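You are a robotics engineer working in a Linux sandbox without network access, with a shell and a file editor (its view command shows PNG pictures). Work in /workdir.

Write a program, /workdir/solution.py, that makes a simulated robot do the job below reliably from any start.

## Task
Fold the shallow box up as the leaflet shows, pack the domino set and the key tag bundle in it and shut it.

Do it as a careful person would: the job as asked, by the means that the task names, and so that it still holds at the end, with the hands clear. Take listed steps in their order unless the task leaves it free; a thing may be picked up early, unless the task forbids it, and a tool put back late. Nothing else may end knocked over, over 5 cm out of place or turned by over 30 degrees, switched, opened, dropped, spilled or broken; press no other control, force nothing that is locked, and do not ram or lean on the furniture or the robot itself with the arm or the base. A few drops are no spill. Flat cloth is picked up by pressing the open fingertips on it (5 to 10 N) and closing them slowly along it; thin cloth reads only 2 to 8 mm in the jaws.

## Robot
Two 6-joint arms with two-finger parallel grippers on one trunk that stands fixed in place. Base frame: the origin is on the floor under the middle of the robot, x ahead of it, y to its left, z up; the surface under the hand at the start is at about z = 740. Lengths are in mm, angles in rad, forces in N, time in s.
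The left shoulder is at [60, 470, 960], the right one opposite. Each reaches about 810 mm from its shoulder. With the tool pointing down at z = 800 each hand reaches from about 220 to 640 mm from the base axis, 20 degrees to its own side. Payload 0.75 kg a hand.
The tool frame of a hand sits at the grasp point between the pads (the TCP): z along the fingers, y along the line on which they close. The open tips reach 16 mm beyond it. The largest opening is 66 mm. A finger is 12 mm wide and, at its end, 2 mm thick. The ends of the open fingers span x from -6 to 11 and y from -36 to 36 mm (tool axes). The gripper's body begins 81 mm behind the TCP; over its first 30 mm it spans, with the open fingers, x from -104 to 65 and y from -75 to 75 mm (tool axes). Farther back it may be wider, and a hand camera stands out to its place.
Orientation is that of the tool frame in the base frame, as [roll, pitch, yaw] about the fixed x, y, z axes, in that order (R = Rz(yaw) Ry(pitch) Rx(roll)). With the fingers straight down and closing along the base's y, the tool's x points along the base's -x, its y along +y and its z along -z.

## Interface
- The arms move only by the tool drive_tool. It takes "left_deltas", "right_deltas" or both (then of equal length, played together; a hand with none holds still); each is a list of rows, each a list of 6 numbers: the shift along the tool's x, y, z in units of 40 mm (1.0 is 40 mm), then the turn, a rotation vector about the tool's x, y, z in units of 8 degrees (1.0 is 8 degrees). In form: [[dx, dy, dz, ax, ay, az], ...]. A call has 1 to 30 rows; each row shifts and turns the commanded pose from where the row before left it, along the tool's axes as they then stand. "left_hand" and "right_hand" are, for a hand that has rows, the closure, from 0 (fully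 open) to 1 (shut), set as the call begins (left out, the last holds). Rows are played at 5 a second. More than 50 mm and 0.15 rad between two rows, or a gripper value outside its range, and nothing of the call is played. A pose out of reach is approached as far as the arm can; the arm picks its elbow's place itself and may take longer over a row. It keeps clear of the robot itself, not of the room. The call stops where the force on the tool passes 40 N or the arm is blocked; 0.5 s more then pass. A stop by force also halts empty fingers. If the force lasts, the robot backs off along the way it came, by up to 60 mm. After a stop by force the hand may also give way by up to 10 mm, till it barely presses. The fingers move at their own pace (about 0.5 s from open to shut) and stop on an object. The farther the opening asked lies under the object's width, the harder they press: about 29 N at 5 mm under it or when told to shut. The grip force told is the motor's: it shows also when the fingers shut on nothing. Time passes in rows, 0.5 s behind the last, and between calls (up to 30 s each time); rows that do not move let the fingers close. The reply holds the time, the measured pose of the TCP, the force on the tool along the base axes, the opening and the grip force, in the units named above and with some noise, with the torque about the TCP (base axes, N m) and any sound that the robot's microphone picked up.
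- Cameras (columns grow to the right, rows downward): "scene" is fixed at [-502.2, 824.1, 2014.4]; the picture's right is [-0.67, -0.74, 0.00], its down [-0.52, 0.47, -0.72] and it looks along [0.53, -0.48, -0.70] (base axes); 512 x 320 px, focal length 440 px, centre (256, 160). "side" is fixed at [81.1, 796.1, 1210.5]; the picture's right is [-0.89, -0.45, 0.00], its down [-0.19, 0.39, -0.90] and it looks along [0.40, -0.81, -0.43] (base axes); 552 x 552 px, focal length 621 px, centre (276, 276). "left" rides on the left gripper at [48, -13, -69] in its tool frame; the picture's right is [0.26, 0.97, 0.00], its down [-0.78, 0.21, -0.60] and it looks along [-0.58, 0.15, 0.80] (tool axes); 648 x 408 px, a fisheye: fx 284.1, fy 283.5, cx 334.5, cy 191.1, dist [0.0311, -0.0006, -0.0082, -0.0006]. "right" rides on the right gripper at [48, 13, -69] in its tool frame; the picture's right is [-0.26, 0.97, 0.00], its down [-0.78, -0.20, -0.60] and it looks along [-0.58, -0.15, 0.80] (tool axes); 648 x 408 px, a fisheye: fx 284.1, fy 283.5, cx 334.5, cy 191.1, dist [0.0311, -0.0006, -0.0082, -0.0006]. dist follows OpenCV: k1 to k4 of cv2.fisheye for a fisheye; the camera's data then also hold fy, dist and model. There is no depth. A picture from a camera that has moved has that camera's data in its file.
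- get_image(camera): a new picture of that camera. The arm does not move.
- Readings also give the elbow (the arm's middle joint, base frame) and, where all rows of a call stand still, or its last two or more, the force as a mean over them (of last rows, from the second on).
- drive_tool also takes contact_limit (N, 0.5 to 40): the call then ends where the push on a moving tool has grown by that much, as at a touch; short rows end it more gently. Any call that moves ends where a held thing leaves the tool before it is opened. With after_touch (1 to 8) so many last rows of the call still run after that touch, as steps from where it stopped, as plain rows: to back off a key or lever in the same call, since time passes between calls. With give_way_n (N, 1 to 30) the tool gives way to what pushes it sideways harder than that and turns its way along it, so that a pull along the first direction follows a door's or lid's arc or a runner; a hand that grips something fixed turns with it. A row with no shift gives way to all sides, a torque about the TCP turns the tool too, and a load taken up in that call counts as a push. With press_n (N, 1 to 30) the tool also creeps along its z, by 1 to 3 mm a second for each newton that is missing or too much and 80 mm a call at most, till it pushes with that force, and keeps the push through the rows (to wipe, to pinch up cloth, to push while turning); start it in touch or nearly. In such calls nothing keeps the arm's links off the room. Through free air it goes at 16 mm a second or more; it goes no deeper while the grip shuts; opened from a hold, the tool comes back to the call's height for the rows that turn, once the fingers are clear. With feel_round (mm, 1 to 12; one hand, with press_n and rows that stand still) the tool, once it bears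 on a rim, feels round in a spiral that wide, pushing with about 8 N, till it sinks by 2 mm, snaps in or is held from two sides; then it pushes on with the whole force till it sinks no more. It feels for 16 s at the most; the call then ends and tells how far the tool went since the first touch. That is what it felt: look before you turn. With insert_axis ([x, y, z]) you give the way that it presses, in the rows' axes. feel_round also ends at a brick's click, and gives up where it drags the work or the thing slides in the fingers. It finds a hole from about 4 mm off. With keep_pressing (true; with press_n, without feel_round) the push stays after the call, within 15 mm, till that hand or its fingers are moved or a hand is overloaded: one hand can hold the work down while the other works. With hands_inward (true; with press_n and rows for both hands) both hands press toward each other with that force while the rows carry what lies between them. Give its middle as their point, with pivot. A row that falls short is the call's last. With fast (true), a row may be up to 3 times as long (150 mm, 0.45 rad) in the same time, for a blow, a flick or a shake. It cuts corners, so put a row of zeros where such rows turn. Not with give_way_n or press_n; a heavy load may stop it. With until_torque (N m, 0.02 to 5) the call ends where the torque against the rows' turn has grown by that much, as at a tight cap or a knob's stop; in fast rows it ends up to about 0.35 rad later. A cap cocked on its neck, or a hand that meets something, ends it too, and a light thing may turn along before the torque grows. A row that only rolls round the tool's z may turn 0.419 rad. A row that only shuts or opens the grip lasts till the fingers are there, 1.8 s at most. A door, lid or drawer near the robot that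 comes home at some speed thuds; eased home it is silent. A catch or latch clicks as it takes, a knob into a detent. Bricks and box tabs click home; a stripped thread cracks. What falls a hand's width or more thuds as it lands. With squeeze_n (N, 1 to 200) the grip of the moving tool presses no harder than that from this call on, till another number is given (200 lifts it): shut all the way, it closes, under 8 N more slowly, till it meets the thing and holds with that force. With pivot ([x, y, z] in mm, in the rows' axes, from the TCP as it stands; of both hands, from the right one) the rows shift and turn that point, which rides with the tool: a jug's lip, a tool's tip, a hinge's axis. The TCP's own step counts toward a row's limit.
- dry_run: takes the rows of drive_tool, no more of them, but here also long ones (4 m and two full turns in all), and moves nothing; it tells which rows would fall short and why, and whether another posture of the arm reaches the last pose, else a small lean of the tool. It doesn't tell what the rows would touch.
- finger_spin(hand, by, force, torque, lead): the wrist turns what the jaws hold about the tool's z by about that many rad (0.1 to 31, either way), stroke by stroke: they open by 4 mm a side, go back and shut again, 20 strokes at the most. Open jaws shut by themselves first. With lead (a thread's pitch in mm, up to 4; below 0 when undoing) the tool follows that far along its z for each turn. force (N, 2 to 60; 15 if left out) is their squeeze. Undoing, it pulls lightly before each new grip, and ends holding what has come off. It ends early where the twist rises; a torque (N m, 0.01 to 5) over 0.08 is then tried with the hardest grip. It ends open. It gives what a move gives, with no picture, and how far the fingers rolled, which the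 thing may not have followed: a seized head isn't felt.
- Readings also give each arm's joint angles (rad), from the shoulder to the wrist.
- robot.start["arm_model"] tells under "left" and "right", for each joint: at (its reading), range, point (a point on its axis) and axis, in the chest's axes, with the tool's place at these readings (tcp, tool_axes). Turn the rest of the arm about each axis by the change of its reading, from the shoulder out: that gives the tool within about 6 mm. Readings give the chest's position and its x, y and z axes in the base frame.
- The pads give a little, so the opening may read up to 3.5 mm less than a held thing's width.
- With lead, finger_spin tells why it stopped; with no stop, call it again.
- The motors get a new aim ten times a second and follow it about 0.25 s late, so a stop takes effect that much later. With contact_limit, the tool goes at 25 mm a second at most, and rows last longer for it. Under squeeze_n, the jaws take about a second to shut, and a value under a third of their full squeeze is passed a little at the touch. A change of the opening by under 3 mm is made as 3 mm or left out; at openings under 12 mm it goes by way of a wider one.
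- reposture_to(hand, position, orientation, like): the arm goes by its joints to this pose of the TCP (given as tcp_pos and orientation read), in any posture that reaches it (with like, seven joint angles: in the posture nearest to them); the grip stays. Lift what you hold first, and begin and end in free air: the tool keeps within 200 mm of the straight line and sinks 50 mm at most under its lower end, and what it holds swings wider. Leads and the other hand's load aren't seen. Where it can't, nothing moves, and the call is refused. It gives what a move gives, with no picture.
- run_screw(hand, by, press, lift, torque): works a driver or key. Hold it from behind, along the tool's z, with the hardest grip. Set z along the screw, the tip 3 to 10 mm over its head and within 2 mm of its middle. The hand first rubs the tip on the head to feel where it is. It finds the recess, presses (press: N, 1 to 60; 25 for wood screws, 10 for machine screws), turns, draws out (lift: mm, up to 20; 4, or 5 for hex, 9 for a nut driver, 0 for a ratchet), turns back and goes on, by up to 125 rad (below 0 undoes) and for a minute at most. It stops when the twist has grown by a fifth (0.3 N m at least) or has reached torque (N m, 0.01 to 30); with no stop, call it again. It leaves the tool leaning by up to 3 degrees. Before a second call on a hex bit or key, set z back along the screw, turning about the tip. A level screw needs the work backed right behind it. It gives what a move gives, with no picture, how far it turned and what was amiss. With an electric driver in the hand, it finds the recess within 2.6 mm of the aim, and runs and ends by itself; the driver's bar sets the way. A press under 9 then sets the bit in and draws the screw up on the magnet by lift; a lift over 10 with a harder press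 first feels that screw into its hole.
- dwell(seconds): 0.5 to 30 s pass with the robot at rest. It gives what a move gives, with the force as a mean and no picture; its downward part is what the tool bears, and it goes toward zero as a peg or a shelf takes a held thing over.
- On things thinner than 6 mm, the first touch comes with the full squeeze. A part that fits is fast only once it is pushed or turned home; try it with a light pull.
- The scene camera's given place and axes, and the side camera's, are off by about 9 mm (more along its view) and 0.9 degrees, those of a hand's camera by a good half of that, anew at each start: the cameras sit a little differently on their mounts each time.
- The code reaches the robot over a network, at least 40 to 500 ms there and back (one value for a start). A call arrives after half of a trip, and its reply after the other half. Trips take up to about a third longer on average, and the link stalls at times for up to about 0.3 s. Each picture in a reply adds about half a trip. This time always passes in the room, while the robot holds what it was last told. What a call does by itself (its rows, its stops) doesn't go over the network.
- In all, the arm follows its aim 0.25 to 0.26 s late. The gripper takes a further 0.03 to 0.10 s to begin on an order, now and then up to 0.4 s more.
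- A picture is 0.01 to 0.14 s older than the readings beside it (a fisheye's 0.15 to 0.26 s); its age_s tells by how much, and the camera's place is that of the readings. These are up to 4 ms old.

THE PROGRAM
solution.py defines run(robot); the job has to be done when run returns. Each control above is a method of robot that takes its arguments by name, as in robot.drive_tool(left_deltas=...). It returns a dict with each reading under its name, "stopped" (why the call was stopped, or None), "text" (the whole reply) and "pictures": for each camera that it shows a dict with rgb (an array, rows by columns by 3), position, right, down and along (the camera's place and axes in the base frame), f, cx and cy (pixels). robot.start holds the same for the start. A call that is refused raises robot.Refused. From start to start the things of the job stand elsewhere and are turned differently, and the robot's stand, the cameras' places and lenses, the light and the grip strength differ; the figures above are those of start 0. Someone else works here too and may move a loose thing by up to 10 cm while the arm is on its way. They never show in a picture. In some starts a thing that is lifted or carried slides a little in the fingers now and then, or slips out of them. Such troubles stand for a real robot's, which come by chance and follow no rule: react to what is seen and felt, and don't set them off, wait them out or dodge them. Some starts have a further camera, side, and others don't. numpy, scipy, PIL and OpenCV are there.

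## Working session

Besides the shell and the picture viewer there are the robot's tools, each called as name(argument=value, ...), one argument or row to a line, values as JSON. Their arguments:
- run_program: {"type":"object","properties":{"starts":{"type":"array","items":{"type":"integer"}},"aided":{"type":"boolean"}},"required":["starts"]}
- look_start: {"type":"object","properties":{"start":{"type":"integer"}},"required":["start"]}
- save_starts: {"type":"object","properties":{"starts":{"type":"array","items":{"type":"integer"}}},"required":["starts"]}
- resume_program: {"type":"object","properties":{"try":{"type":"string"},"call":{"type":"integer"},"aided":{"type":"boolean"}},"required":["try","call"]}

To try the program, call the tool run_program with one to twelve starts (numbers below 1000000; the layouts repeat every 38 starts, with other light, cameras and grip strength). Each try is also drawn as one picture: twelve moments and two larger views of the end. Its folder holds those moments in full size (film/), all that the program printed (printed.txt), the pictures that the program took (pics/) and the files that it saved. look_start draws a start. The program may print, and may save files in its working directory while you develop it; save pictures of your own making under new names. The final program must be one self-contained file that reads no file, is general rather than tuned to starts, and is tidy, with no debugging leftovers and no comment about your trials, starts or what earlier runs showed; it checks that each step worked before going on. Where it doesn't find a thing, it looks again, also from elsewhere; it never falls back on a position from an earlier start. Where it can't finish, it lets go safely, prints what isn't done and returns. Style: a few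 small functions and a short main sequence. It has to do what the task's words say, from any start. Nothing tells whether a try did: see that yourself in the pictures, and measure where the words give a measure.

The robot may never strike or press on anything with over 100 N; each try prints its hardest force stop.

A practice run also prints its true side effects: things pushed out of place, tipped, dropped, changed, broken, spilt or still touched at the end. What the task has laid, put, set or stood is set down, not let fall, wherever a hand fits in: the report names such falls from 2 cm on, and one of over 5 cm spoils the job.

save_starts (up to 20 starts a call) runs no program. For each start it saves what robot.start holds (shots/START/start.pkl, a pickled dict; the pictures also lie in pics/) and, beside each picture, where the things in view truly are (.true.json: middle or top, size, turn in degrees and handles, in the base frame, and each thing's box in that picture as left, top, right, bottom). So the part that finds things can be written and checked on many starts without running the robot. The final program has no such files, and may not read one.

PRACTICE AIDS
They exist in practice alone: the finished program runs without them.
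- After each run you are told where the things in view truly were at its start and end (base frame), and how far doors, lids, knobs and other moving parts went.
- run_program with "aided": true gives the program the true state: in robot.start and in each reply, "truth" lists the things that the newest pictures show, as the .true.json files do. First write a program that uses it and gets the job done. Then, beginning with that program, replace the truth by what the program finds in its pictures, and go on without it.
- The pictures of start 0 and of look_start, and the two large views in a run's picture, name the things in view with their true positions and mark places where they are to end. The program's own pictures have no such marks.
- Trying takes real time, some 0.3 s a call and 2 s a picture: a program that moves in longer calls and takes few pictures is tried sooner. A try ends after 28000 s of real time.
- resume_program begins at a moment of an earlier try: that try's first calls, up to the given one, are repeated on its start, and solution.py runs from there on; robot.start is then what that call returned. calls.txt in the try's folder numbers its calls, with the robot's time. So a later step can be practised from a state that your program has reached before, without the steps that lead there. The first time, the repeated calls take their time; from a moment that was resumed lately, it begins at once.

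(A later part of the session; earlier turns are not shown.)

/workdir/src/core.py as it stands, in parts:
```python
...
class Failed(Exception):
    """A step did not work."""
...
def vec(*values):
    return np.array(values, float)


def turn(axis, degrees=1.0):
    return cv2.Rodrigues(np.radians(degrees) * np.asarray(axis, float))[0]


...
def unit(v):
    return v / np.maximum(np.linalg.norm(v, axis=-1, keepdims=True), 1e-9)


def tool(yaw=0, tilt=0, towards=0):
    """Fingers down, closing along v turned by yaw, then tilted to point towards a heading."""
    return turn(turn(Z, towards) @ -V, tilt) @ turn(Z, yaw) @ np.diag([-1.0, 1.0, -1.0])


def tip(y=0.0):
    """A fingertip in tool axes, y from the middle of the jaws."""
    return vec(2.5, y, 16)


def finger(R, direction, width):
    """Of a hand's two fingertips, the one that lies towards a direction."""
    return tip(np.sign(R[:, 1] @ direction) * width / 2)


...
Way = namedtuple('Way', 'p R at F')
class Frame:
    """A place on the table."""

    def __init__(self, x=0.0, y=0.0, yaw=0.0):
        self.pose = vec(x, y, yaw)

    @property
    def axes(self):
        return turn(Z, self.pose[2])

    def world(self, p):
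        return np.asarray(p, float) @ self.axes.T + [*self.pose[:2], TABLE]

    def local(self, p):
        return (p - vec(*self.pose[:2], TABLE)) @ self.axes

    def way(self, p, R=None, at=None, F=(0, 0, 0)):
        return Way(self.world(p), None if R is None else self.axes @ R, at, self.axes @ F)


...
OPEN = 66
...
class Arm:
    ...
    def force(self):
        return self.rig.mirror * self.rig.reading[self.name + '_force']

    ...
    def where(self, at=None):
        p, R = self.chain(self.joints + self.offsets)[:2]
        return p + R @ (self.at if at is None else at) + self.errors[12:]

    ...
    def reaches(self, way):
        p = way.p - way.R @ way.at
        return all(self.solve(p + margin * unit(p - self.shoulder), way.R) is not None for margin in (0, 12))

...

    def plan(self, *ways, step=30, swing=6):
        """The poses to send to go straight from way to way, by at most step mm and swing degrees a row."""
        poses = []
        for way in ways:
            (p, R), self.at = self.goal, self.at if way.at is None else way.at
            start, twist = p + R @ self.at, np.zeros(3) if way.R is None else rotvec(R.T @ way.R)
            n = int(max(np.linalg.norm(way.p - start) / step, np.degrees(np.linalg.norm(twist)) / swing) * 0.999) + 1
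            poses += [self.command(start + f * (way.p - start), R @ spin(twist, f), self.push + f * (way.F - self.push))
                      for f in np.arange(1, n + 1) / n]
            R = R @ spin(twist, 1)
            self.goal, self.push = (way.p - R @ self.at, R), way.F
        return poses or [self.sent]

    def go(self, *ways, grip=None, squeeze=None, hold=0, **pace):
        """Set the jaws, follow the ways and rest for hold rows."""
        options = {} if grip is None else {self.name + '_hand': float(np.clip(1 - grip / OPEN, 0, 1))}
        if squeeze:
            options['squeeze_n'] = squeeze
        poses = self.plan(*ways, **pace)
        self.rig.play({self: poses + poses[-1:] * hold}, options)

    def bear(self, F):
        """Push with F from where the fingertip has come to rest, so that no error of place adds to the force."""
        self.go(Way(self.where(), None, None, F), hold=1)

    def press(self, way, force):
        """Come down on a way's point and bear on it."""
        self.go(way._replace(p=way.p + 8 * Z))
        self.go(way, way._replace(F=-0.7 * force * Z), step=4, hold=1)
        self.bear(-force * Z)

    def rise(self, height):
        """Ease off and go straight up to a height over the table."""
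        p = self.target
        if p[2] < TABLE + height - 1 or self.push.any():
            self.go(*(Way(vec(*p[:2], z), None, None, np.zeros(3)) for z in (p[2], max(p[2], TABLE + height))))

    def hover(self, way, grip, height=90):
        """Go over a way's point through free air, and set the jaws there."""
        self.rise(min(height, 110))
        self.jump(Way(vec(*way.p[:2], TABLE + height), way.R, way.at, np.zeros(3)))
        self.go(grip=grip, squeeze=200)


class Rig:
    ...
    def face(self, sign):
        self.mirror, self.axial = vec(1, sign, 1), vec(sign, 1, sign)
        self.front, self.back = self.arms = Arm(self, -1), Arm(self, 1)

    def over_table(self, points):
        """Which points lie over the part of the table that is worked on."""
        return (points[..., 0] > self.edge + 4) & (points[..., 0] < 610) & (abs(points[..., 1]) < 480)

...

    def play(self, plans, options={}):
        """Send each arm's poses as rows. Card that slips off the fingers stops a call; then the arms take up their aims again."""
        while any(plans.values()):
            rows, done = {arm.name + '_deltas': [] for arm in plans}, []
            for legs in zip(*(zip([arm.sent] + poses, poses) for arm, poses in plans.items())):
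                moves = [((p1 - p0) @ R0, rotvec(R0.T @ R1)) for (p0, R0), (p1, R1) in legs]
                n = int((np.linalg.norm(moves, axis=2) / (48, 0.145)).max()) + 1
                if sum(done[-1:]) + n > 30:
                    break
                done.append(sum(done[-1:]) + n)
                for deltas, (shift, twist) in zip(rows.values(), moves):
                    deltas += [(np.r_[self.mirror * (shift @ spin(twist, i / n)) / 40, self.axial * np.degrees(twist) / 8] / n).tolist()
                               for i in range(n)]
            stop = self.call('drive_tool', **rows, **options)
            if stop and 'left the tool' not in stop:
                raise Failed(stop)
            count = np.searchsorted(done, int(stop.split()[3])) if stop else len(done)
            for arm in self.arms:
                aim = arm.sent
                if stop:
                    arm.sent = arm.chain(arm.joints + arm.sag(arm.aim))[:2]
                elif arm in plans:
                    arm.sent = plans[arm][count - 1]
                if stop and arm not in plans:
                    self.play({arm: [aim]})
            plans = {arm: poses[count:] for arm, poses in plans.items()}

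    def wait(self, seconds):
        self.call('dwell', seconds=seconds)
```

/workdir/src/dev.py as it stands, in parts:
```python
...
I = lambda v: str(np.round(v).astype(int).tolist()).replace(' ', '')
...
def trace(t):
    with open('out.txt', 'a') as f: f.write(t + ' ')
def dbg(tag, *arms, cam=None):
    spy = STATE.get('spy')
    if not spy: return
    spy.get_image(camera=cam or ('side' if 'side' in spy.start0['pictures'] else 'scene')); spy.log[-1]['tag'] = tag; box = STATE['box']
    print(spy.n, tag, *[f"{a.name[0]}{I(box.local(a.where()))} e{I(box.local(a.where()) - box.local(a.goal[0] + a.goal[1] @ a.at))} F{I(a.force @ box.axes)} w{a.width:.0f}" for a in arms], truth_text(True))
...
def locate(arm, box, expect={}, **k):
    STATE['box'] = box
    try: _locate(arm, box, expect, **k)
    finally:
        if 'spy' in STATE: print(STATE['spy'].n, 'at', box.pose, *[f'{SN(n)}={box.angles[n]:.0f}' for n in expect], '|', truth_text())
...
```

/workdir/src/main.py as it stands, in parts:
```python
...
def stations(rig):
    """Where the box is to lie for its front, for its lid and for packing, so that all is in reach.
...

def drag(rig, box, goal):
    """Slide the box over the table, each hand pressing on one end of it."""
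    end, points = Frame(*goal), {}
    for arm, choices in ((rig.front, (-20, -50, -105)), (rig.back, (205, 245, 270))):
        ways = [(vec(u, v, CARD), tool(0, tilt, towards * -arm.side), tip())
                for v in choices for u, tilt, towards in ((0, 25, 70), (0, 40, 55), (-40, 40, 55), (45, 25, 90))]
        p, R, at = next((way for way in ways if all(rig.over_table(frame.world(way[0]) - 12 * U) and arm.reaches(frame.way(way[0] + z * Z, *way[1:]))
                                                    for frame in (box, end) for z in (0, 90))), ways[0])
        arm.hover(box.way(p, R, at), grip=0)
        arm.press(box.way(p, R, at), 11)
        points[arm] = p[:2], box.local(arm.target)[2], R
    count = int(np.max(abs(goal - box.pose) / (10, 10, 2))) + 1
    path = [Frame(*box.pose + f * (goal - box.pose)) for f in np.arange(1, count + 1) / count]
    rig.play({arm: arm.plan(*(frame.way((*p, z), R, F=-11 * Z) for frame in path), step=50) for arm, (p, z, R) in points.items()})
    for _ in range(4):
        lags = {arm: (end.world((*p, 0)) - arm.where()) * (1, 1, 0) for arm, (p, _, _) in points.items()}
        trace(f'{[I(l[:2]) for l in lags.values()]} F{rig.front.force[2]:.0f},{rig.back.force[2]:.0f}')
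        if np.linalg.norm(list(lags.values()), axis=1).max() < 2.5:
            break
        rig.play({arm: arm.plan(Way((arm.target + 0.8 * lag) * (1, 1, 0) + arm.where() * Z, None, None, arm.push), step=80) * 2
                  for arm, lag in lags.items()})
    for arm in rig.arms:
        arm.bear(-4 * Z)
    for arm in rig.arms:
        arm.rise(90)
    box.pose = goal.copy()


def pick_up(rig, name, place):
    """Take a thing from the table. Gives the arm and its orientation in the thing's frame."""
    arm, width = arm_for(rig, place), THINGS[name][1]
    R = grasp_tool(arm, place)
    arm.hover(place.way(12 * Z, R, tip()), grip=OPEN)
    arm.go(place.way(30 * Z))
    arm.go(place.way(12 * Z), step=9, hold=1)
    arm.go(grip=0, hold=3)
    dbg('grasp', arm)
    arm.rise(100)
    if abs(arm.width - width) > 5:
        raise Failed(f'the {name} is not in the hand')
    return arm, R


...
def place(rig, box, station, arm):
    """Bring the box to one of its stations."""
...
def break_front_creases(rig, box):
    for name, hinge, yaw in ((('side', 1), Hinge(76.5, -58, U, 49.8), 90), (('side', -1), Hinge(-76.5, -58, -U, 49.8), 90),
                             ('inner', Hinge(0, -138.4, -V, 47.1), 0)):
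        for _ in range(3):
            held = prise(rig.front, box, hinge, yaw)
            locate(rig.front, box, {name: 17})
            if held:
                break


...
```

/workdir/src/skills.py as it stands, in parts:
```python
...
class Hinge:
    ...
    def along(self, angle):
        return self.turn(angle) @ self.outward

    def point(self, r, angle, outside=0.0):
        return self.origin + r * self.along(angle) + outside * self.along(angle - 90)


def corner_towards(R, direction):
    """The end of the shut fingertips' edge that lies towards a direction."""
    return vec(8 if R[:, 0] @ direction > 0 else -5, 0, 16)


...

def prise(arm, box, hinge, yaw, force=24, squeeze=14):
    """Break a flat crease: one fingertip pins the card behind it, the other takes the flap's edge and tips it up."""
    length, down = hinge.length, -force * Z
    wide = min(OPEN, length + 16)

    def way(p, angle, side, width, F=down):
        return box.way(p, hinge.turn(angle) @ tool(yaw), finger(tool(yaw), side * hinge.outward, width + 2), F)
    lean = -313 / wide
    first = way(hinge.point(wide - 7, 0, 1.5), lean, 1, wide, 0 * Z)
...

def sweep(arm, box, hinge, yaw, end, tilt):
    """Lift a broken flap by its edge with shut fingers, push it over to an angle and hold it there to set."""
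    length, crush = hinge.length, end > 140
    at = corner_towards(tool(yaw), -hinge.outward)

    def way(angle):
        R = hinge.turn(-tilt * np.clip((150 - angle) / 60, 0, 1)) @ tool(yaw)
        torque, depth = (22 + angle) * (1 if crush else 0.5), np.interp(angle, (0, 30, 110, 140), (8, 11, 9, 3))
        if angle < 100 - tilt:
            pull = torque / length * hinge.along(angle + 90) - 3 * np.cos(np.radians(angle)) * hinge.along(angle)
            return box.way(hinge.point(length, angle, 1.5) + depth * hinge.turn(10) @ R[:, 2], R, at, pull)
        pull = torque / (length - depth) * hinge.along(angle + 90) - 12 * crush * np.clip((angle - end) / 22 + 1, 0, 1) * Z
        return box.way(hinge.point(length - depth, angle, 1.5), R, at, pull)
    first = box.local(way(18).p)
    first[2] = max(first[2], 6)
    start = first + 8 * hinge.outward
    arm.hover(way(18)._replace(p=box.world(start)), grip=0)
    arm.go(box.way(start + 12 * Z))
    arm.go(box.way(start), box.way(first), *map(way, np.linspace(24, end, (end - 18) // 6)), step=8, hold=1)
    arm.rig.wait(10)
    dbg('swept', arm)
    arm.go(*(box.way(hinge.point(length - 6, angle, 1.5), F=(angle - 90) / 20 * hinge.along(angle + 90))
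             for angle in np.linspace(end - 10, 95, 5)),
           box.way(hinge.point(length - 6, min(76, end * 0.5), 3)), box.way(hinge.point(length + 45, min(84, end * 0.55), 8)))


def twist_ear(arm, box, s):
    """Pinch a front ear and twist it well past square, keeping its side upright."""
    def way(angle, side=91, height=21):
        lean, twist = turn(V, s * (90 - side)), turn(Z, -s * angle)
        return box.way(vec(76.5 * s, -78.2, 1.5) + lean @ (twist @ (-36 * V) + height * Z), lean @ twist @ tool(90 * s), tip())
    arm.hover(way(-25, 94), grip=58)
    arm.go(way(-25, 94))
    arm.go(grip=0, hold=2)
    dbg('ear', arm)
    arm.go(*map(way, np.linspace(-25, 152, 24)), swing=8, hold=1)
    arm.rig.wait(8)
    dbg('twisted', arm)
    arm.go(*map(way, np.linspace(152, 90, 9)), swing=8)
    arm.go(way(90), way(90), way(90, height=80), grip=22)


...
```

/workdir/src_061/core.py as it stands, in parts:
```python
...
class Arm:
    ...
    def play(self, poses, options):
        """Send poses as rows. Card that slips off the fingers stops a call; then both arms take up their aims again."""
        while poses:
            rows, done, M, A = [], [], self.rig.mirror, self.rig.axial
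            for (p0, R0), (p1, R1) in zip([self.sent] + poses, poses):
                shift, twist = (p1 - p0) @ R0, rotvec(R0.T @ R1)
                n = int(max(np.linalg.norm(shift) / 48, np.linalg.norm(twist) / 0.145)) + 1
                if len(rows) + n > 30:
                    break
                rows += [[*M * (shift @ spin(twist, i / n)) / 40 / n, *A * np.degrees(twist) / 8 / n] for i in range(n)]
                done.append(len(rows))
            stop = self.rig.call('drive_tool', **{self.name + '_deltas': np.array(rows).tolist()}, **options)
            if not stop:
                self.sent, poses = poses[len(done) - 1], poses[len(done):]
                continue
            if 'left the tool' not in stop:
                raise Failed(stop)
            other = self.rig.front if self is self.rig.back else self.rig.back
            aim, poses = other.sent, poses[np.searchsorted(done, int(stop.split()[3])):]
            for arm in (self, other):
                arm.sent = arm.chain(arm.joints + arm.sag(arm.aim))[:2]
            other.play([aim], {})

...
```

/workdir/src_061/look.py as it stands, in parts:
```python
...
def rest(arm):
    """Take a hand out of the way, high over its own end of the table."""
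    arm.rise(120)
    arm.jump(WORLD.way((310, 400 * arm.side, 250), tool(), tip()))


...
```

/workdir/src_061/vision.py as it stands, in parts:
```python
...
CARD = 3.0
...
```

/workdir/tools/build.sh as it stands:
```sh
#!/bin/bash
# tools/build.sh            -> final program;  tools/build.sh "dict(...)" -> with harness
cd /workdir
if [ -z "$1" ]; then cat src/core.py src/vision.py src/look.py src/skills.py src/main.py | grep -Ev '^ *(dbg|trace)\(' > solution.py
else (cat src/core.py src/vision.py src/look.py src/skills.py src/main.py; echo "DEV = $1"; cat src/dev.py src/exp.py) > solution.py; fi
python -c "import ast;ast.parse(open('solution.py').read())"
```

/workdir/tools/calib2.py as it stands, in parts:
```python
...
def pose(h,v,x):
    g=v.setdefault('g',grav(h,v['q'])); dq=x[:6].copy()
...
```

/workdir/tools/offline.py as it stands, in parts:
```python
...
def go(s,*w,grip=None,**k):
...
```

```bash
cd /workdir && python - <<'E'
old=open('src_061/core.py').read()
s=open('src/core.py').read()
a=s.index("    def plan(self"); b=s.index("    def bear(self")
s=s[:a]+old[old.index("    def go(self, *ways"):old.index("    def rise(self")]+s[b:]
a=s.index("    def play(self, plans"); b=s.index("    def wait(self")
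s=s[:a]+s[b:]
s=s.replace('''    @property
    def target(self):
        return self.goal[0] + self.goal[1] @ self.at
''','''    def target(self, at=None):
        return self.goal[0] + self.goal[1] @ (self.at if at is None else at)
''').replace("p = self.target\n","p = self.target()\n")
s=s.replace("            other = self.rig.front if self is self.rig.back else self.rig.back\n            aim, poses = other.sent,","            other = self.other\n            aim, poses = other.sent,")
s=s.replace('''    @property
    def offsets(self):''','''    @property
    def other(self):
        return self.rig.arms[self.side < 0]

    @property
    def offsets(self):''')
open('src/core.py','w').write(s)

s=open('src/skills.py').read()
a=s.index("def prise"); b=s.index("def sweep")
s=s[:a]+'''def prise(arm, box, hinge, yaw, squeeze=8):
    """Break a flat crease: one fingertip pins the card behind it, the other takes the flap's edge and tips it up."""
    length, wide = hinge.length, min(OPEN, hinge.length + 17)
    inner, outer = -hinge.outward, hinge.outward

    def way(p, angle, side, width, F=-24 * Z):
        return box.way(p, hinge.turn(angle) @ tool(yaw), finger(tool(yaw), side, width + 2), F)

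    def bear(p, *pose, **jaws):
        arm.go(way(p, *pose), swing=2.5, **jaws)
        p[2] -= np.clip(23 - arm.force[2], -10, 10) / 5
    lean = -313 / wide
    first = way(hinge.point(wide - 8, 0, 1.5), lean, outer, wide, 0 * Z)
    arm.hover(first, grip=wide)
    arm.press(first, 20)
    p = box.local(arm.target())
    for _ in range(14):
        if arm.torque @ box.axes @ hinge.axis < -5 * arm.force[2]:      # the weight has passed to the inner fingertip
            break
        lean += 0.45
        bear(p, lean, outer, wide)
    p = hinge.point(-7, 0)
    p[2] = box.local(arm.target(way(p, lean, inner, wide).at))[2]
    trace(f'l{lean:.1f} F{arm.force[2]:.0f}')
    bear(p, lean, inner, length + 4, grip=length, squeeze=squeeze + 3, hold=6)
    width = arm.width
    p[:2] = box.local(arm.where(way(p, lean, inner, width).at))[:2]
    trace(f'| w{width - length:.1f} b{(hinge.origin - p) @ hinge.outward:.1f} F{arm.force[2]:.0f}')
    for angle in (6, 24, 44):
        bear(p, angle, inner, width - 1, 3 * inner - 24 * Z, grip=length - 4, squeeze=squeeze)
        trace(f'| w{arm.width - length:.1f} F{arm.force[2]:.0f}')
    dbg('prise')
    arm.go(way(p, 18, inner, width - 1, -12 * Z))
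    arm.go(grip=length - 12, squeeze=5, hold=4)
    trace(f'w{arm.width - length:.1f}')
    held, p = arm.width > length - 6, box.local(arm.where())
    arm.go(way(p + Z, 18, inner, width - 1, 0 * Z), hold=1)
    arm.go(way(p + 3 * Z, 18, inner, width + 10, 0 * Z), way(p + 70 * Z, 10, inner, wide, 0 * Z), grip=wide, squeeze=200)
    return held


'''+s[b:]
a=s.index("def sweep"); b=s.index("def twist_ear")
s=s[:a]+'''def sweep(arm, box, hinge, yaw, end, tilt):
    """Lift a broken flap by its edge with shut fingers, push it over to an angle and hold it there to set."""
    length, crush = hinge.length, end > 140
    at = corner_towards(tool(yaw), -hinge.outward)

    def way(angle, down=0):
        R = hinge.turn(-tilt * np.clip((150 - angle) / 60, 0, 1)) @ tool(yaw)
        torque, depth = (22 + angle) * (1 if crush else 0.5), np.interp(angle, (0, 30, 110, 140), (8, 11, 9, 3))
        if angle < 100 - tilt:
            pull = torque / length * hinge.along(angle + 90) - 3 * np.cos(np.radians(angle)) * hinge.along(angle)
            return box.way(hinge.point(length, angle, 1.5) + depth * hinge.turn(10) @ R[:, 2], R, at, pull)
        pull = torque / (length - depth) * hinge.along(angle + 90)
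        return box.way(hinge.point(length - depth, angle, 1.5), R, at, pull + down * hinge.along(255))
    first = box.local(way(18).p)
    first[2] = max(first[2], 6)
    start = first + 8 * hinge.outward
    arm.hover(way(18)._replace(p=box.world(start)), grip=0)
    arm.go(box.way(start + 12 * Z))
    arm.go(box.way(start), box.way(first), *map(way, np.linspace(24, min(end, 150), (min(end, 150) - 18) // 6)), step=8, hold=1)
    for down in range(0, 25 * crush, 4):
        arm.go(way(end, down), step=5, hold=1)
        trace(f'{hinge.angle(box.local(arm.where())):.0f}/{arm.force[2]:.0f}')
        if hinge.angle(box.local(arm.where())) > end - 4 and down or arm.force[2] > 30:
            break
    arm.rig.wait(10)
    dbg('swept', arm)
    arm.go(*(box.way(hinge.point(length - 6, angle, 1.5), F=(angle - 90) / 20 * hinge.along(angle + 90))
             for angle in np.linspace(end - 10, 95, 5)),
           box.way(hinge.point(length - 6, min(76, end * 0.5), 3)), box.way(hinge.point(length + 45, min(84, end * 0.55), 8)))


'''+s[b:]
s=s.replace('''        return self.origin + r * self.along(angle) + outside * self.along(angle - 90)
''','''        return self.origin + r * self.along(angle) + outside * self.along(angle - 90)

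    def angle(self, p):
        """How far the flap is folded if p lies on its outer face."""
        across, up = (p - self.origin) @ -self.outward, p[2] - self.origin[2]
        return 180 - np.degrees(np.arctan2(up, across) - np.arcsin(1.5 / max(np.hypot(up, across), 2)))
''')
open('src/skills.py','w').write(s)

s=open('src/main.py').read()
a=s.index("def drag"); b=s.index("def pick_up")
s=s[:a]+'''def touch(arm, box, end, force):
    """Press on the hand's end of the box, at a point that it can follow until the box lies at `end`."""
    leans = ((0, 25, 70), (0, 40, 55), (-40, 40, 55), (45, 25, 90))
    choices = [(vec(u, v, CARD), tool(0, tilt, -arm.side * towards))
               for v in ((205, 245, 270) if arm.side > 0 else (-20, -50, -105)) for u, tilt, towards in leans]
    for p, R in choices:
        points = [frame.world(p) for frame in (box, end)]
        if all(arm.rig.over_table(q - 12 * U) and arm.reaches(Way(q + z * Z, R, tip(), None)) for q in points for z in (0, 90)):
            way = Way(points[0], R, tip(), 0 * Z)
            arm.hover(way, grip=0)
            arm.press(way, force)
            return p
    raise Failed('the box is out of reach')


def slide(arm, *points):
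    """Draw the card along with the pressing fingertip."""
    flat, height = vec(1, 1, 0), arm.target() * Z
    path = np.array([arm.where(), *points]) * flat
    pulls = 3.5 * unit(np.diff(path, axis=0)) - 13 * Z
    arm.go(*(Way(p + height, None, None, F) for p, F in zip(path[1:], pulls)), step=10, hold=1)
    for _ in range(4):
        lag = path[-1] - arm.where() * flat
        trace(f'{I(lag[:2])} F{arm.force[2]:.0f}')
        if np.linalg.norm(lag) < 2.5:
            break
        arm.go(Way(arm.target() + 0.8 * lag, None, None, arm.push), hold=1)
    arm.bear(-4 * Z)
    arm.rise(90)


def drag(rig, box, goal):
    """Turn the box square about a fingertip of the front hand, then slide it to a place with that hand."""
    p = touch(rig.front, box, Frame(*goal), 7)
    if abs(box.pose[2]) > 2:
        frames = [Frame(*(box.world(p) - turn(Z, yaw) @ p)[:2], yaw) for yaw in np.linspace(box.pose[2], 0, 6)]
        q = touch(rig.back, box, frames[-1], 13)
        slide(rig.back, *(frame.world(q) for frame in frames[1:]))
        rest(rig.back)
    rig.front.bear(-13 * Z)
    slide(rig.front, Frame(*goal).world(p))
    box.pose = goal.copy()


'''+s[b:]
s=s.replace('''        drag(rig, box, goal)
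        rest(rig.back if arm is rig.front else rig.front)
''','''        drag(rig, box, goal)
        rest(arm.other)
''')
s=s.replace('''        for _ in range(3):
            held = prise(rig.front, box, hinge, yaw)
            locate(rig.front, box, {name: 17})
''','''        for _ in range(3):
            held = prise(rig.front, box, hinge, yaw)
            locate(rig.front, box, {name: 17})
            if abs(box.pose[0] - stations(rig)[0][0]) > 6:
                place(rig, box, 0, rig.front)
''')
open('src/main.py','w').write(s)
E
echo > src/exp.py; timeout 500 python tools/offline.py; tools/build.sh "dict(skip=('fold_front_ears','fold_front'), stop='raise_wings_and_flap')"
```

```text
(no output)
```

run_program(
  starts=[16,12,7,1],
  aided=true,
)

```text
start 16: the program ran to its end; ended at 686 s after 556 calls; force stops 0; side effects: none; picture: runs/065_start16/film.png
truly, at the start (base frame, mm): shallow box middle [497.0, -24.0, 741.0], turned 9.0 degrees; domino set middle [695.0, -352.0, 753.0], turned 124.0 degrees; shallow box inside top [497.0, -23.0, 743.0], turned 9.0 degrees; key tag bundle middle [613.0, 325.0, 752.0], turned -62.0 degrees; shallow box left lid wing middle [373.0, 170.0, 741.0], turned to 0.0 degrees (shut 90.0, open 0.0); shallow box lid middle [464.0, 181.0, 741.0], turned to 0.0 degrees (shut 90.0, open 0.0); shallow box lid flap middle [448.0, 277.0, 741.0], turned to 0.0 degrees (shut 90.0, open 0.0); shallow box left back ear middle [380.0, 64.0, 741.0], turned to 0.0 degrees (shut 90.0, open 0.0); shallow box back wall middle [480.0, 81.0, 741.0], turned to -0.0 degrees (shut 90.0, open 0.0); shallow box right lid wing middle [553.0, 199.0, 741.0], turned to 0.0 degrees (shut 90.0, open 0.0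); shallow box right back ear middle [580.0, 97.0, 741.0], turned to 0.0 degrees (shut 90.0, open 0.0); shallow box left side middle [397.0, -41.0, 741.0], turned to -0.0 degrees (shut 90.0, open 0.0); shallow box right side middle [598.0, -8.0, 741.0], turned to -0.0 degrees (shut 90.0, open 0.0); shallow box left front ear middle [414.0, -147.0, 741.0], turned to -0.0 degrees (shut 90.0, open 0.0); shallow box front wall middle [514.0, -130.0, 741.0], turned to -0.0 degrees (shut 90.0, open 0.0)
truly, at the end (base frame, mm): shallow box middle [464.0, -69.0, 742.0], turned -1.0 degrees; domino set middle [448.0, -436.0, 753.0], turned 180.0 degrees; shallow box inside top [464.0, -68.0, 743.0], turned -1.0 degrees; key tag bundle middle [447.0, 433.0, 752.0], turned 0.0 degrees; shallow box left lid wing middle [379.0, 144.0, 747.0], turned to 16.8 degrees (shut 90.0, open 0.0); shallow box lid middle [469.0, 139.0, 741.0], turned to 0.0 degrees (shut 90.0, open 0.0); shallow box lid flap middle [472.0, 234.0, 749.0], turned to 20.6 degrees (shut 90.0, open 0.0); shallow box left back ear middle [374.0, 33.0, 768.0], turned to -40.5 degrees (shut 90.0, open 0.0); shallow box back wall middle [467.0, 37.0, 742.0], turned to -0.0 degrees (shut 90.0, open 0.0); shallow box right lid wing middle [561.0, 140.0, 742.0], turned to 0.1 degrees (shut 90.0, open 0.0); shallow box right back ear middle [560.0, 27.0, 768.0], turned to -43.0 degrees (shut 90.0, open 0.0); shallow box left side middle [389.0, -67.0, 767.0], turned to 94.1 degrees (shut 90.0, open 0.0); shallow box right side middle [539.0, -71.0, 767.0], turned to 94.9 degrees (shut 90.0, open 0.0); shallow box left front ear middle [368.0, -167.0, 768.0], turned to -40.5 degrees (shut 90.0, open 0.0); shallow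 box inner wall middle [460.0, -231.0, 749.0], turned to 18.3 degrees (shut 90.0, open 0.0); shallow box wall top middle [461.0, -204.0, 742.0], turned to 0.0 degrees (shut 90.0, open 0.0)
truly, parts that move: shallow box left lid wing turns from 90 (shut) to 0 (open) degrees: 0 at the start, 0 to 50 on the way, 16.8 at the end; shallow box lid turns from 90 (shut) to 0 (open) degrees: 0 at the start, -0.1 to 0 on the way, 0 at the end; shallow box lid flap turns from 90 (shut) to 0 (open) degrees: 0 at the start, 0 to 48.6 on the way, 20.6 at the end; shallow box left back ear turns from 90 (shut) to 0 (open) degrees: 0 at the start, -72.2 to 0.1 on the way, -40.5 at the end; shallow box back wall turns from 90 (shut) to 0 (open) degrees: -0 at the start, -0 to 0.1 on the way, -0 at the end; shallow box right lid wing turns from 90 (shut) to 0 (open) degrees: 0 at the start, 0 to 10.8 on the way, 0.1 at the end; shallow box right back ear turns from 90 (shut) to 0 (open) degrees: 0 at the start, -76.4 to 0 on the way, -43 at the end; shallow box left side turns from 90 (shut) to 0 (open) degrees: -0 at the start, -0 to 158.9 on the way, 94.1 at the end
l-2.3 F22 | w10.0 b10.4 F25 | w9.6 F23 | w8.0 F23 | w1.2 F22 547 prise  LF48
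w-1.6 556 at [459.1 -70.6 -1.5] flap=13 | d[-1 1 -0.8] LF21
real 590

start 12: the program ran to its end; ended at 111 s after 84 calls; force stops 0; side effects: none; picture: runs/065_start12/film.png
truly, at the start (base frame, mm): shallow box middle [455.0, 91.0, 741.0], turned 139.0 degrees; domino set middle [597.0, -294.0, 753.0], turned -140.0 degrees; shallow box inside top [454.0, 90.0, 743.0], turned 139.0 degrees; key tag bundle middle [428.0, 387.0, 752.0], turned -150.0 degrees; shallow box lid middle [319.0, -67.0, 741.0], turned to -0.0 degrees (shut 90.0, open 0.0); shallow box right front ear middle [448.0, 239.0, 741.0], turned to -0.0 degrees (shut 90.0, open 0.0); shallow box left lid wing middle [387.0, -129.0, 741.0], turned to 0.0 degrees (shut 90.0, open 0.0); shallow box back wall middle [385.0, 10.0, 741.0], turned to -0.0 degrees (shut 90.0, open 0.0); shallow box lid flap middle [256.0, -141.0, 741.0], turned to -0.0 degrees (shut 90.0, open 0.0); shallow box right lid wing middle [248.0, -10.0, 741.0], turned to 0.0 degrees (shut 90.0, open 0.0); shallow box left back ear middle [463.0, -56.0, 741.0], turned to 0.0 degrees (shut 90.0, open 0.0); shallow box right side middle [378.0, 157.0, 741.0], turned to 0.0 degrees (shut 90.0, open 0.0); shallow box right back ear middle [309.0, 76.0, 741.0], turned to 0.0 degrees (shut 90.0, open 0.0); shallow box front wall middle [524.0, 172.0, 741.0], turned to -0.0 degrees (shut 90.0, open 0.0); shallow box wall top middle [543.0, 194.0, 741.0], turned to -0.0 degrees (shut 90.0, open 0.0); shallow box inner wall middle [561.0, 215.0, 741.0], turned to 0.0 degrees (shut 90.0, open 0.0)
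truly, at the end (base frame, mm): shallow box middle [455.0, 91.0, 741.0], turned 139.0 degrees; domino set middle [579.0, -336.0, 753.0], turned -139.0 degrees; shallow box inside top [454.0, 90.0, 743.0], turned 139.0 degrees; key tag bundle middle [428.0, 387.0, 752.0], turned -150.0 degrees; shallow box left lid wing middle [387.0, -129.0, 741.0], turned to 0.0 degrees (shut 90.0, open 0.0); shallow box left back ear middle [463.0, -56.0, 741.0], turned to 0.0 degrees (shut 90.0, open 0.0); shallow box right front ear middle [448.0, 239.0, 741.0], turned to -0.0 degrees (shut 90.0, open 0.0); shallow box left side middle [532.0, 25.0, 741.0], turned to -0.0 degrees (shut 90.0, open 0.0); shallow box right side middle [378.0, 157.0, 741.0], turned to 0.0 degrees (shut 90.0, open 0.0); shallow box lid middle [319.0, -67.0, 741.0], turned to -0.0 degrees (shut 90.0, open 0.0); shallow box back wall middle [385.0, 10.0, 741.0], turned to -0.0 degrees (shut 90.0, open 0.0); shallow box lid flap middle [256.0, -141.0, 741.0], turned to -0.0 degrees (shut 90.0, open 0.0); shallow box wall top middle [543.0, 194.0, 741.0], turned to -0.0 degrees (shut 90.0, open 0.0); shallow box front wall middle [524.0, 172.0, 741.0], turned to -0.0 degrees (shut 90.0, open 0.0); shallow box inner wall middle [561.0, 215.0, 741.0], turned to 0.0 degrees (shut 90.0, open 0.0); shallow box left front ear middle [602.0, 107.0, 741.0], turned to -0.0 degrees (shut 90.0, open 0.0)
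truly, parts that move: shallow box lid turns from 90 (shut) to 0 (open) degrees: -0 at the start, -0 to -0 on the way, -0 at the end; shallow box right front ear turns from 90 (shut) to 0 (open) degrees: -0 at the start, -0 to -0 on the way, -0 at the end; shallow box left lid wing turns from 90 (shut) to 0 (open) degrees: 0 at the start, 0 to 0 on the way, 0 at the end; shallow box back wall turns from 90 (shut) to 0 (open) degrees: -0 at the start, -0 to -0 on the way, -0 at the end; shallow box lid flap turns from 90 (shut) to 0 (open) degrees: -0 at the start, -0 to -0 on the way, -0 at the end; shallow box right lid wing turns from 90 (shut) to 0 (open) degrees: 0 at the start, 0 to 0 on the way, 0 at the end; shallow box left back ear turns from 90 (shut) to 0 (open) degrees: 0 at the start, 0 to 0 on the way, 0 at the end; shallow box right side turns from 90 (shut) to 0 (open) degrees: 0 at the start, 0 to 0 on the way, 0 at the end
FAILED 83 the domino set is not in the hand
84 failed l[-318,-134,249] e[1,0,-1] F[0,0,-1] w66 r[357,197,99] e[0,1,-1] F[-1,0,-2] w0  
real 75

start 7: the program ran to its end; ended at 659 s after 542 calls; force stops 0; side effects: none; picture: runs/065_start7/film.png
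truly, at the start (base frame, mm): shallow box middle [368.0, -83.0, 741.0], turned -13.0 degrees; domino set middle [639.0, -301.0, 753.0], turned -30.0 degrees; shallow box inside top [368.0, -82.0, 743.0], turned -13.0 degrees; key tag bundle middle [349.0, 271.0, 752.0], turned 25.0 degrees; shallow box inner wall middle [332.0, -242.0, 741.0], turned to 0.0 degrees (shut 90.0, open 0.0); shallow box wall top middle [338.0, -215.0, 741.0], turned to -0.0 degrees (shut 90.0, open 0.0); shallow box front wall middle [344.0, -187.0, 741.0], turned to -0.0 degrees (shut 90.0, open 0.0); shallow box left back ear middle [293.0, 43.0, 741.0], turned to 0.0 degrees (shut 90.0, open 0.0); shallow box right front ear middle [443.0, -211.0, 741.0], turned to -0.0 degrees (shut 90.0, open 0.0); shallow box left lid wing middle [326.0, 143.0, 741.0], turned to 0.0 degrees (shut 90.0, open 0.0); shallow box left front ear middle [245.0, -165.0, 741.0], turned to -0.0 degrees (shut 90.0, open 0.0); shallow box back wall middle [392.0, 21.0, 741.0], turned to -0.0 degrees (shut 90.0, open 0.0); shallow box lid middle [414.0, 120.0, 741.0], turned to 0.0 degrees (shut 90.0, open 0.0); shallow box left side middle [269.0, -61.0, 741.0], turned to -0.0 degrees (shut 90.0, open 0.0); shallow box right side middle [467.0, -106.0, 741.0], turned to -0.0 degrees (shut 90.0, open 0.0); shallow box lid flap middle [436.0, 214.0, 741.0], turned to 0.0 degrees (shut 90.0, open 0.0)
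truly, at the end (base frame, mm): shallow box middle [412.0, -97.0, 742.0], turned -2.0 degrees; domino set middle [639.0, -301.0, 753.0], turned -30.0 degrees; shallow box inside top [412.0, -95.0, 743.0], turned -2.0 degrees; key tag bundle middle [442.0, 428.0, 752.0], turned 0.0 degrees; shallow box left side middle [338.0, -94.0, 767.0], turned to 95.4 degrees (shut 90.0, open 0.0); shallow box left front ear middle [314.0, -193.0, 768.0], turned to -43.7 degrees (shut 90.0, open 0.0); shallow box left lid wing middle [331.0, 118.0, 750.0], turned to 25.8 degrees (shut 90.0, open 0.0); shallow box lid middle [420.0, 111.0, 741.0], turned to -0.0 degrees (shut 90.0, open 0.0); shallow box lid flap middle [423.0, 206.0, 750.0], turned to 25.3 degrees (shut 90.0, open 0.0); shallow box front wall middle [408.0, -204.0, 742.0], turned to -0.0 degrees (shut 90.0, open 0.0); shallow box wall top middle [407.0, -232.0, 742.0], turned to 0.7 degrees (shut 90.0, open 0.0); shallow box right side middle [486.0, -100.0, 767.0], turned to 95.8 degrees (shut 90.0, open 0.0); shallow box left back ear middle [323.0, 5.0, 768.0], turned to -43.7 degrees (shut 90.0, open 0.0); shallow box inner wall middle [406.0, -259.0, 748.0], turned to 14.8 degrees (shut 90.0, open 0.0); shallow box right lid wing middle [510.0, 111.0, 749.0], turned to 24.3 degrees (shut 90.0, open 0.0); shallow box right front ear middle [503.0, -199.0, 768.0], turned to -44.9 degrees (shut 90.0, open 0.0)
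truly, parts that move: shallow box inner wall turns from 90 (shut) to 0 (open) degrees: 0 at the start, 0 to 36.6 on the way, 14.8 at the end; shallow box wall top turns from 90 (shut) to 0 (open) degrees: -0 at the start, -0 to 14 on the way, 0.7 at the end; shallow box front wall turns from 90 (shut) to 0 (open) degrees: -0 at the start, -0.3 to 0.2 on the way, -0 at the end; shallow box left back ear turns from 90 (shut) to 0 (open) degrees: 0 at the start, -77.1 to 0.1 on the way, -43.7 at the end; shallow box right front ear turns from 90 (shut) to 0 (open) degrees: -0 at the start, -78.9 to -0 on the way, -44.9 at the end; shallow box left lid wing turns from 90 (shut) to 0 (open) degrees: 0 at the start, 0 to 57.8 on the way, 25.8 at the end; shallow box left front ear turns from 90 (shut) to 0 (open) degrees: -0 at the start, -77.1 to -0 on the way, -43.7 at the end; shallow box back wall turns from 90 (shut) to 0 (open) degrees: -0 at the start, -0.1 to -0 on the way, -0 at the end
l-2.3 F21 | w8.7 b8.2 F27 | w8.3 F24 | w6.8 F22 | w4.0 F24 533 prise  LF57
w-1.5 542 at [412.4 -96.1 -2.3] flap=16 | d[-0.3 0.5 -0.3] LF25
real 567

start 1: the program ran to its end; ended at 811 s after 571 calls; force stops 0; side effects: none; picture: runs/065_start1/film.png
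truly, at the start (base frame, mm): shallow box middle [442.0, -202.0, 741.0], turned 9.0 degrees; domino set middle [521.0, -442.0, 753.0], turned 25.0 degrees; shallow box inside top [442.0, -201.0, 743.0], turned 9.0 degrees; key tag bundle middle [576.0, 280.0, 752.0], turned 99.0 degrees; shallow box inner wall middle [467.0, -363.0, 741.0], turned to 0.0 degrees (shut 90.0, open 0.0); shallow box wall top middle [463.0, -336.0, 741.0], turned to -0.0 degrees (shut 90.0, open 0.0); shallow box left lid wing middle [319.0, -7.0, 741.0], turned to 0.0 degrees (shut 90.0, open 0.0); shallow box front wall middle [459.0, -308.0, 741.0], turned to -0.0 degrees (shut 90.0, open 0.0); shallow box lid flap middle [395.0, 99.0, 741.0], turned to 0.0 degrees (shut 90.0, open 0.0); shallow box left front ear middle [358.0, -324.0, 741.0], turned to -0.0 degrees (shut 90.0, open 0.0); shallow box lid middle [410.0, 4.0, 741.0], turned to 0.0 degrees (shut 90.0, open 0.0); shallow box right lid wing middle [500.0, 21.0, 741.0], turned to 0.0 degrees (shut 90.0, open 0.0); shallow box right front ear middle [559.0, -293.0, 741.0], turned to -0.0 degrees (shut 90.0, open 0.0); shallow box left back ear middle [325.0, -113.0, 741.0], turned to 0.0 degrees (shut 90.0, open 0.0); shallow box back wall middle [426.0, -97.0, 741.0], turned to -0.0 degrees (shut 90.0, open 0.0); shallow box left side middle [342.0, -218.0, 741.0], turned to -0.0 degrees (shut 90.0, open 0.0)
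truly, at the end (base frame, mm): shallow box middle [426.0, -86.0, 742.0], turned 0.0 degrees; domino set middle [521.0, -442.0, 753.0], turned 25.0 degrees; shallow box inside top [426.0, -84.0, 743.0], turned 0.0 degrees; key tag bundle middle [440.0, 430.0, 752.0], turned -180.0 degrees; shallow box left lid wing middle [336.0, 126.0, 742.0], turned to 0.1 degrees (shut 90.0, open 0.0); shallow box lid middle [427.0, 123.0, 741.0], turned to 0.0 degrees (shut 90.0, open 0.0); shallow box lid flap middle [427.0, 217.0, 751.0], turned to 27.4 degrees (shut 90.0, open 0.0); shallow box left back ear middle [332.0, 13.0, 768.0], turned to -44.8 degrees (shut 90.0, open 0.0); shallow box back wall middle [426.0, 21.0, 742.0], turned to 0.0 degrees (shut 90.0, open 0.0); shallow box right lid wing middle [518.0, 125.0, 742.0], turned to 0.1 degrees (shut 90.0, open 0.0); shallow box right back ear middle [520.0, 12.0, 769.0], turned to -45.1 degrees (shut 90.0, open 0.0); shallow box left side middle [351.0, -85.0, 767.0], turned to 95.6 degrees (shut 90.0, open 0.0); shallow box right side middle [499.0, -86.0, 767.0], turned to 96.3 degrees (shut 90.0, open 0.0); shallow box inner wall middle [425.0, -247.0, 750.0], turned to 19.8 degrees (shut 90.0, open 0.0); shallow box left front ear middle [330.0, -184.0, 768.0], turned to -44.8 degrees (shut 90.0, open 0.0); shallow box wall top middle [425.0, -221.0, 742.0], turned to 0.2 degrees (shut 90.0, open 0.0)
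truly, parts that move: shallow box inner wall turns from 90 (shut) to 0 (open) degrees: 0 at the start, 0 to 45.5 on the way, 19.8 at the end; shallow box wall top turns from 90 (shut) to 0 (open) degrees: -0 at the start, -0 to 14 on the way, 0.2 at the end; shallow box left lid wing turns from 90 (shut) to 0 (open) degrees: 0 at the start, 0 to 9.5 on the way, 0.1 at the end; shallow box front wall turns from 90 (shut) to 0 (open) degrees: -0 at the start, -0.2 to 0.1 on the way, -0 at the end; shallow box lid flap turns from 90 (shut) to 0 (open) degrees: 0 at the start, 0 to 57.7 on the way, 27.4 at the end; shallow box left front ear turns from 90 (shut) to 0 (open) degrees: -0 at the start, -78.7 to -0 on the way, -44.8 at the end; shallow box lid turns from 90 (shut) to 0 (open) degrees: 0 at the start, -0.1 to 0 on the way, 0 at the end; shallow box right lid wing turns from 90 (shut) to 0 (open) degrees: 0 at the start, 0 to 11.2 on the way, 0.1 at the end
l-2.3 F23 | w8.2 b8.9 F27 | w7.9 F21 | w6.1 F21 | w1.2 F22 562 prise  LF57
w-0.7 571 at [424.5 -87.3 -0.5] flap=20 | d[-2 0.8 -0.3] LF27
real 684
```

```bash
cd /workdir && cat > tools/out.sh <<'E'
#!/bin/bash
# tools/out.sh NNN [from-pattern] [to-pattern]
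for d in /workdir/runs/$1_start*; do echo "#### ${d##*/}"; sed -n "/${2:-.}/,/${3:-^real}/p" $d/out.txt | cut -c1-250 | sed 's/ | d\[[^]]*\]//; s/ \+/ /g'; done
E
chmod +x tools/out.sh; tools/out.sh 065 place_blank
```

```text
#### 065_start1
== place_blank 105
109 at [442.8 -203.6 8.5] 
[2,0] F15 [-5,3] F17 [4,-4] F8 [5,-4] F8 [4,-4] F13 138 at [420 -103.7 0] 
[1,1] F9 153 at [410.3 -100.1 -0.6] 
== break_front_creases 153
l-2.5 F19 | w10.2 b11.2 F18 | w9.9 F22 | w-3.8 F25 | w-7.2 F23 168 prise RS3
w-11.8 177 at [411.6 -96.9 -0.8] s+=3 
l-2.5 F20 | w10.6 b11.0 F18 | w10.2 F22 | w8.3 F24 | w2.4 F23 192 prise RS56
w-0.8 201 at [406.5 -96.8 -2.4] s+=23 RS23
l-1.1 F24 | w9.7 b9.9 F23 | w9.5 F24 | w7.8 F22 | w-6.3 F19 219 prise LS8
w-12.8 228 at [407.7 -99.3 -2.2] s-=12 
l-1.6 F23 | w9.3 b9.8 F27 | w8.7 F23 | w6.6 F20 | w0.7 F23 245 prise LS60
w-2.1 254 at [412.5 -99.2 -1.3] s-=27 LS28
l-2.2 F22 | w9.1 b9.8 F27 | w8.9 F22 | w7.8 F21 | w-4.3 F19 270 prise IW7
w-10.6 279 at [408.8 -91.5 -1] inner=6 
l-2.2 F23 | w7.8 b10.0 F28 | w7.6 F21 | w6.5 F22 | w2.5 F23 295 prise IW46 WT10
w3.3 304 at [405 -78.6 -0.8] inner=18 IW20 WT0
== raise_sides 304
146/16 151/14 158/12 159/16 159/18 159/24 321 swept r[33,-56,19] e[1,2,2] F[10,-2,26] w0 RBE-79 RFE-79 RS162
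327 at [402.9 -77.1 -1.5] s+=97 fe+=-47 be+=-45 RBE-45 RS97
159/13 160/16 335 swept r[-32,-58,19] e[0,0,3] F[-7,-3,16] w0 LBE-79 LFE-79 LS161 RFE-45
341 at [402.9 -76.2 -0.7] s-=96 fe-=-45 be-=-41 LBE-45 LFE-45 LS96
== shift_box 341
346 at [400.8 -77 -0.5] 
[2,-2] F15 [2,-1] F14 [0,0] F15 363 at [415 -76.8 -0.1] 
== break_lid_creases 363
l-2.2 F20 | w11.3 b10.1 F20 | w10.9 F19 | w-5.0 F26 | w-7.5 F24 380 prise 
w-11.9 389 at [417.9 -79.6 -0.1] w+=2 
l-2.2 F21 | w12.5 b11.9 F18 | w12.1 F22 | w-5.4 F27 | w-7.7 F22 406 prise 
w-12.6 415 at [421.3 -83.7 0.4] w+=1 
l-1.8 F22 | w11.1 b10.4 F22 | w10.8 F22 | w-5.4 F28 | w-7.7 F21 433 prise 
w-12.4 442 at [424.9 -87.3 0.1] w+=2 
l-2.2 F22 | w8.9 b11.4 F25 | w8.7 F23 | w-3.3 F18 | w-4.8 F20 459 prise 
w-10.9 468 at [426.3 -84.4 -0.1] w-=15 
l-2.2 F24 | w8.3 b10.3 F30 | w7.9 F21 | w-4.1 F16 | w-5.8 F20 485 prise 
w-11.9 494 at [424.7 -82.3 -0.4] w-=16 
l-2.7 F22 | w6.4 b9.0 F26 | w6.2 F23 | w-2.7 F19 | w-4.3 F20 510 prise 
w-11.1 519 at [426.9 -80.5 -0.6] w-=15 
l-2.3 F25 | w8.6 b8.8 F26 | w8.2 F25 | w2.2 F20 | w-3.7 F19 536 prise LF8
w-12.8 545 at [424.3 -83.4 -0.5] flap=9 
l-2.3 F23 | w8.2 b8.9 F27 | w7.9 F21 | w6.1 F21 | w1.2 F22 562 prise LF57
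w-0.7 571 at [424.5 -87.3 -0.5] flap=20 LF27
real 684
#### 065_start12
#### 065_start16
== place_blank 119
123 at [492.3 -26.7 9.5] 
[6,2] F20 [2,2] F21 [1,2] F20 [1,2] F8 150 at [445.6 -134.6 -0.6] 
[1,1] F9 165 at [442.3 -139.6 -1] 
== break_front_creases 165
l-2.0 F20 | w11.4 b12.5 F21 | w11.0 F18 | w9.0 F24 | w-7.4 F18 181 prise RS21
w-13.0 190 at [447.2 -135.8 -1.7] s+=20 
194 at [447.9 -135.7 -1.8] 
[2,2] F8 [2,3] F20 [1,1] F22 211 at [440.7 -141.8 -2] 
l-2.5 F19 | w7.8 b10.9 F22 | w6.2 F20 | w1.4 F21 | w-4.2 F26 226 prise RS81
w-3.4 235 at [439.7 -141.5 -2.8] s+=35 RS40
l-4.7 F21 | w5.4 b6.7 F25 | w5.0 F23 | w3.8 F22 | w-2.6 F22 245 prise LS48
w-3.0 254 at [447.2 -142.2 -1.7] s-=18 LS20
258 at [447.3 -143.1 -1.7] 
[-1,4] F14 [0,1] F17 274 at [445.6 -139.9 -2] 
[3,1] F8 [2,1] F20 [2,1] F23 291 at [439.9 -141.4 -2.3] 
l-2.2 F24 | w8.9 b9.3 F29 | w8.9 F23 | w8.1 F20 | w-3.5 F20 307 prise 
w-10.7 316 at [436.4 -140.3 -2.4] inner=-1 
l-2.6 F24 | w8.1 b8.9 F28 | w8.1 F22 | w6.9 F19 | w1.7 F22 331 prise IW44 WT6
w-1.9 340 at [435.6 -129.3 -3.1] inner=13 IW18 WT0
== raise_sides 340
148/14 152/15 160/9 354 swept r[32,-56,16] e[0,2,0] F[7,1,12] w0 RBE-76 RFE-76 RS160
360 at [432 -126.7 -3.7] s+=97 fe+=-44 be+=-45 RBE-43 RS96
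156/17 162/10 368 swept r[-31,-58,18] e[1,0,1] F[-3,2,8] w0 LBE-72 LFE-72 LS159 RFE-43
374 at [433.9 -125 -3.2] s-=98 fe-=-45 be-=-39 LBE-40 LFE-41 LS95
== shift_box 374
379 at [433.9 -125.1 -3.4] 
[-2,-1] F7 [-1,4] F14 [0,0] F14 405 at [443.8 -57.5 -4.2] 
[0,-1] F6 [0,1] F17 430 at [442.1 -53.5 -2] 
== break_lid_creases 430
l-2.2 F23 | w11.5 b11.2 F24 | w11.1 F21 | w-3.3 F29 | w-5.7 F23 447 prise 
w-11.7 456 at [445.6 -58.6 -1.3] w+=1 
l-1.8 F21 | w7.9 b7.3 F21 | w7.5 F25 | w-4.1 F28 | w-6.1 F22 474 prise 
w-12.5 483 at [448.5 -62.1 -0.5] w+=0 
l-2.2 F21 | w9.1 b8.9 F20 | w9.1 F23 | w-4.9 F21 | w-6.1 F23 500 prise 
w-12.1 509 at [453 -65.4 0.1] w+=1 
l-5.4 F25 | w8.3 b9.3 F28 | w7.9 F21 | w6.3 F22 | w-2.1 F22 519 prise LLW50
520 STOP in row 5 (left hand): the held thing left the tool; the comman
w-4.1 530 at [458.2 -64.1 -1.7] w-=17 LLW17
l-2.3 F22 | w10.0 b10.4 F25 | w9.6 F23 | w8.0 F23 | w1.2 F22 547 prise LF48
w-1.6 556 at [459.1 -70.6 -1.5] flap=13 LF21
real 590
#### 065_start7
== place_blank 134
138 at [369.4 -82.7 -13.2] 
[-2,-4] F8 [-2,-4] F11 [-2,-4] F21 [-3,-3] F26 [6,-2] F16 [1,1] F16 168 at [408.3 -95.1 -2.8] 
== break_front_creases 168
l-1.6 F21 | w6.8 b7.9 F22 | w6.5 F26 | w-4.9 F27 | w-7.2 F24 185 prise 
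w-12.6 194 at [411 -92 -3.2] s+=1 
l-1.6 F21 | w9.8 b10.3 F22 | w9.4 F22 | w-3.5 F24 | w-5.3 F25 211 prise RS3
w-11.6 220 at [416.1 -89.3 -2.7] s+=3 
224 at [415.3 -90 -2.6] 
[-2,-1] F8 [1,3] F7 [1,3] F18 [0,3] F22 [-1,2] F23 252 at [409.3 -101 -1.6] 
l-2.0 F19 | w8.7 b7.6 F21 | w8.3 F19 | w6.6 F22 | w3.3 F27 268 prise RS55
w2.8 277 at [408 -98.7 -3.9] s+=23 RS22
l-2.5 F24 | w8.4 b9.5 F29 | w8.2 F24 | w-5.6 F17 | w-6.7 F20 292 prise LS4
w-10.3 301 at [410.9 -100.9 -3.4] s-=9 
l-2.5 F22 | w10.4 b11.0 F29 | w9.8 F20 | w8.0 F22 | w3.7 F22 316 prise LS58
317 STOP in row 5 (right hand): the held thing left the tool; the comma
w-3.9 327 at [419.4 -102.2 -1.8] s-=22 LS24
331 at [417.5 -102.1 -1.6] 
[1,-1] F8 346 at [411.6 -97.7 -1.9] 
l-1.7 F25 | w9.5 b10.3 F29 | w9.2 F21 | w8.2 F20 | w6.0 F22 363 prise IW37 WT14
w3.0 372 at [411.7 -90.1 -1.8] inner=13 IW15 WT1
== raise_sides 372
146/16 151/17 161/15 386 swept r[33,-54,18] e[1,4,1] F[7,1,17] w0 RBE-79 RFE-79 RS161
392 at [409.9 -88.2 -2.1] s+=98 fe+=-45 be+=-45 RBE-45 RS96
159/13 163/14 400 swept r[-31,-61,17] e[1,-3,1] F[-6,-3,13] w0 LBE-77 LFE-77 LS160 RFE-45
406 at [410.7 -86.7 -1.6] s-=95 fe-=-44 be-=-40 LBE-44 LFE-44 LS96
== shift_box 406
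411 at [410.7 -87.3 -1.8] 
== break_lid_creases 411
l-2.7 F22 | w12.5 b10.7 F20 | w11.9 F21 | w9.9 F24 | w5.3 F23 427 prise RLW58
w5.0 436 at [410.1 -87.5 -1.2] w+=26 RLW24
l-1.8 F23 | w6.3 b8.2 F33 | w6.0 F21 | w-4.1 F18 | w-4.8 F19 454 prise LLW5
w-10.6 463 at [411 -86 -1.8] w-=14 
l-1.8 F23 | w8.3 b10.6 F26 | w7.8 F22 | w6.2 F23 | w2.9 F22 481 prise LLW58
w-0.7 490 at [413.9 -85.6 -2.4] w-=26 LLW26
l-2.3 F23 | w8.0 b9.2 F29 | w7.8 F25 | w-4.6 F17 | w-5.8 F20 507 prise LF4
w-13.1 516 at [413.6 -88.5 -2.2] flap=5 
l-2.3 F21 | w8.7 b8.2 F27 | w8.3 F24 | w6.8 F22 | w4.0 F24 533 prise LF57
w-1.5 542 at [412.4 -96.1 -2.3] flap=16 LF25
real 567
```

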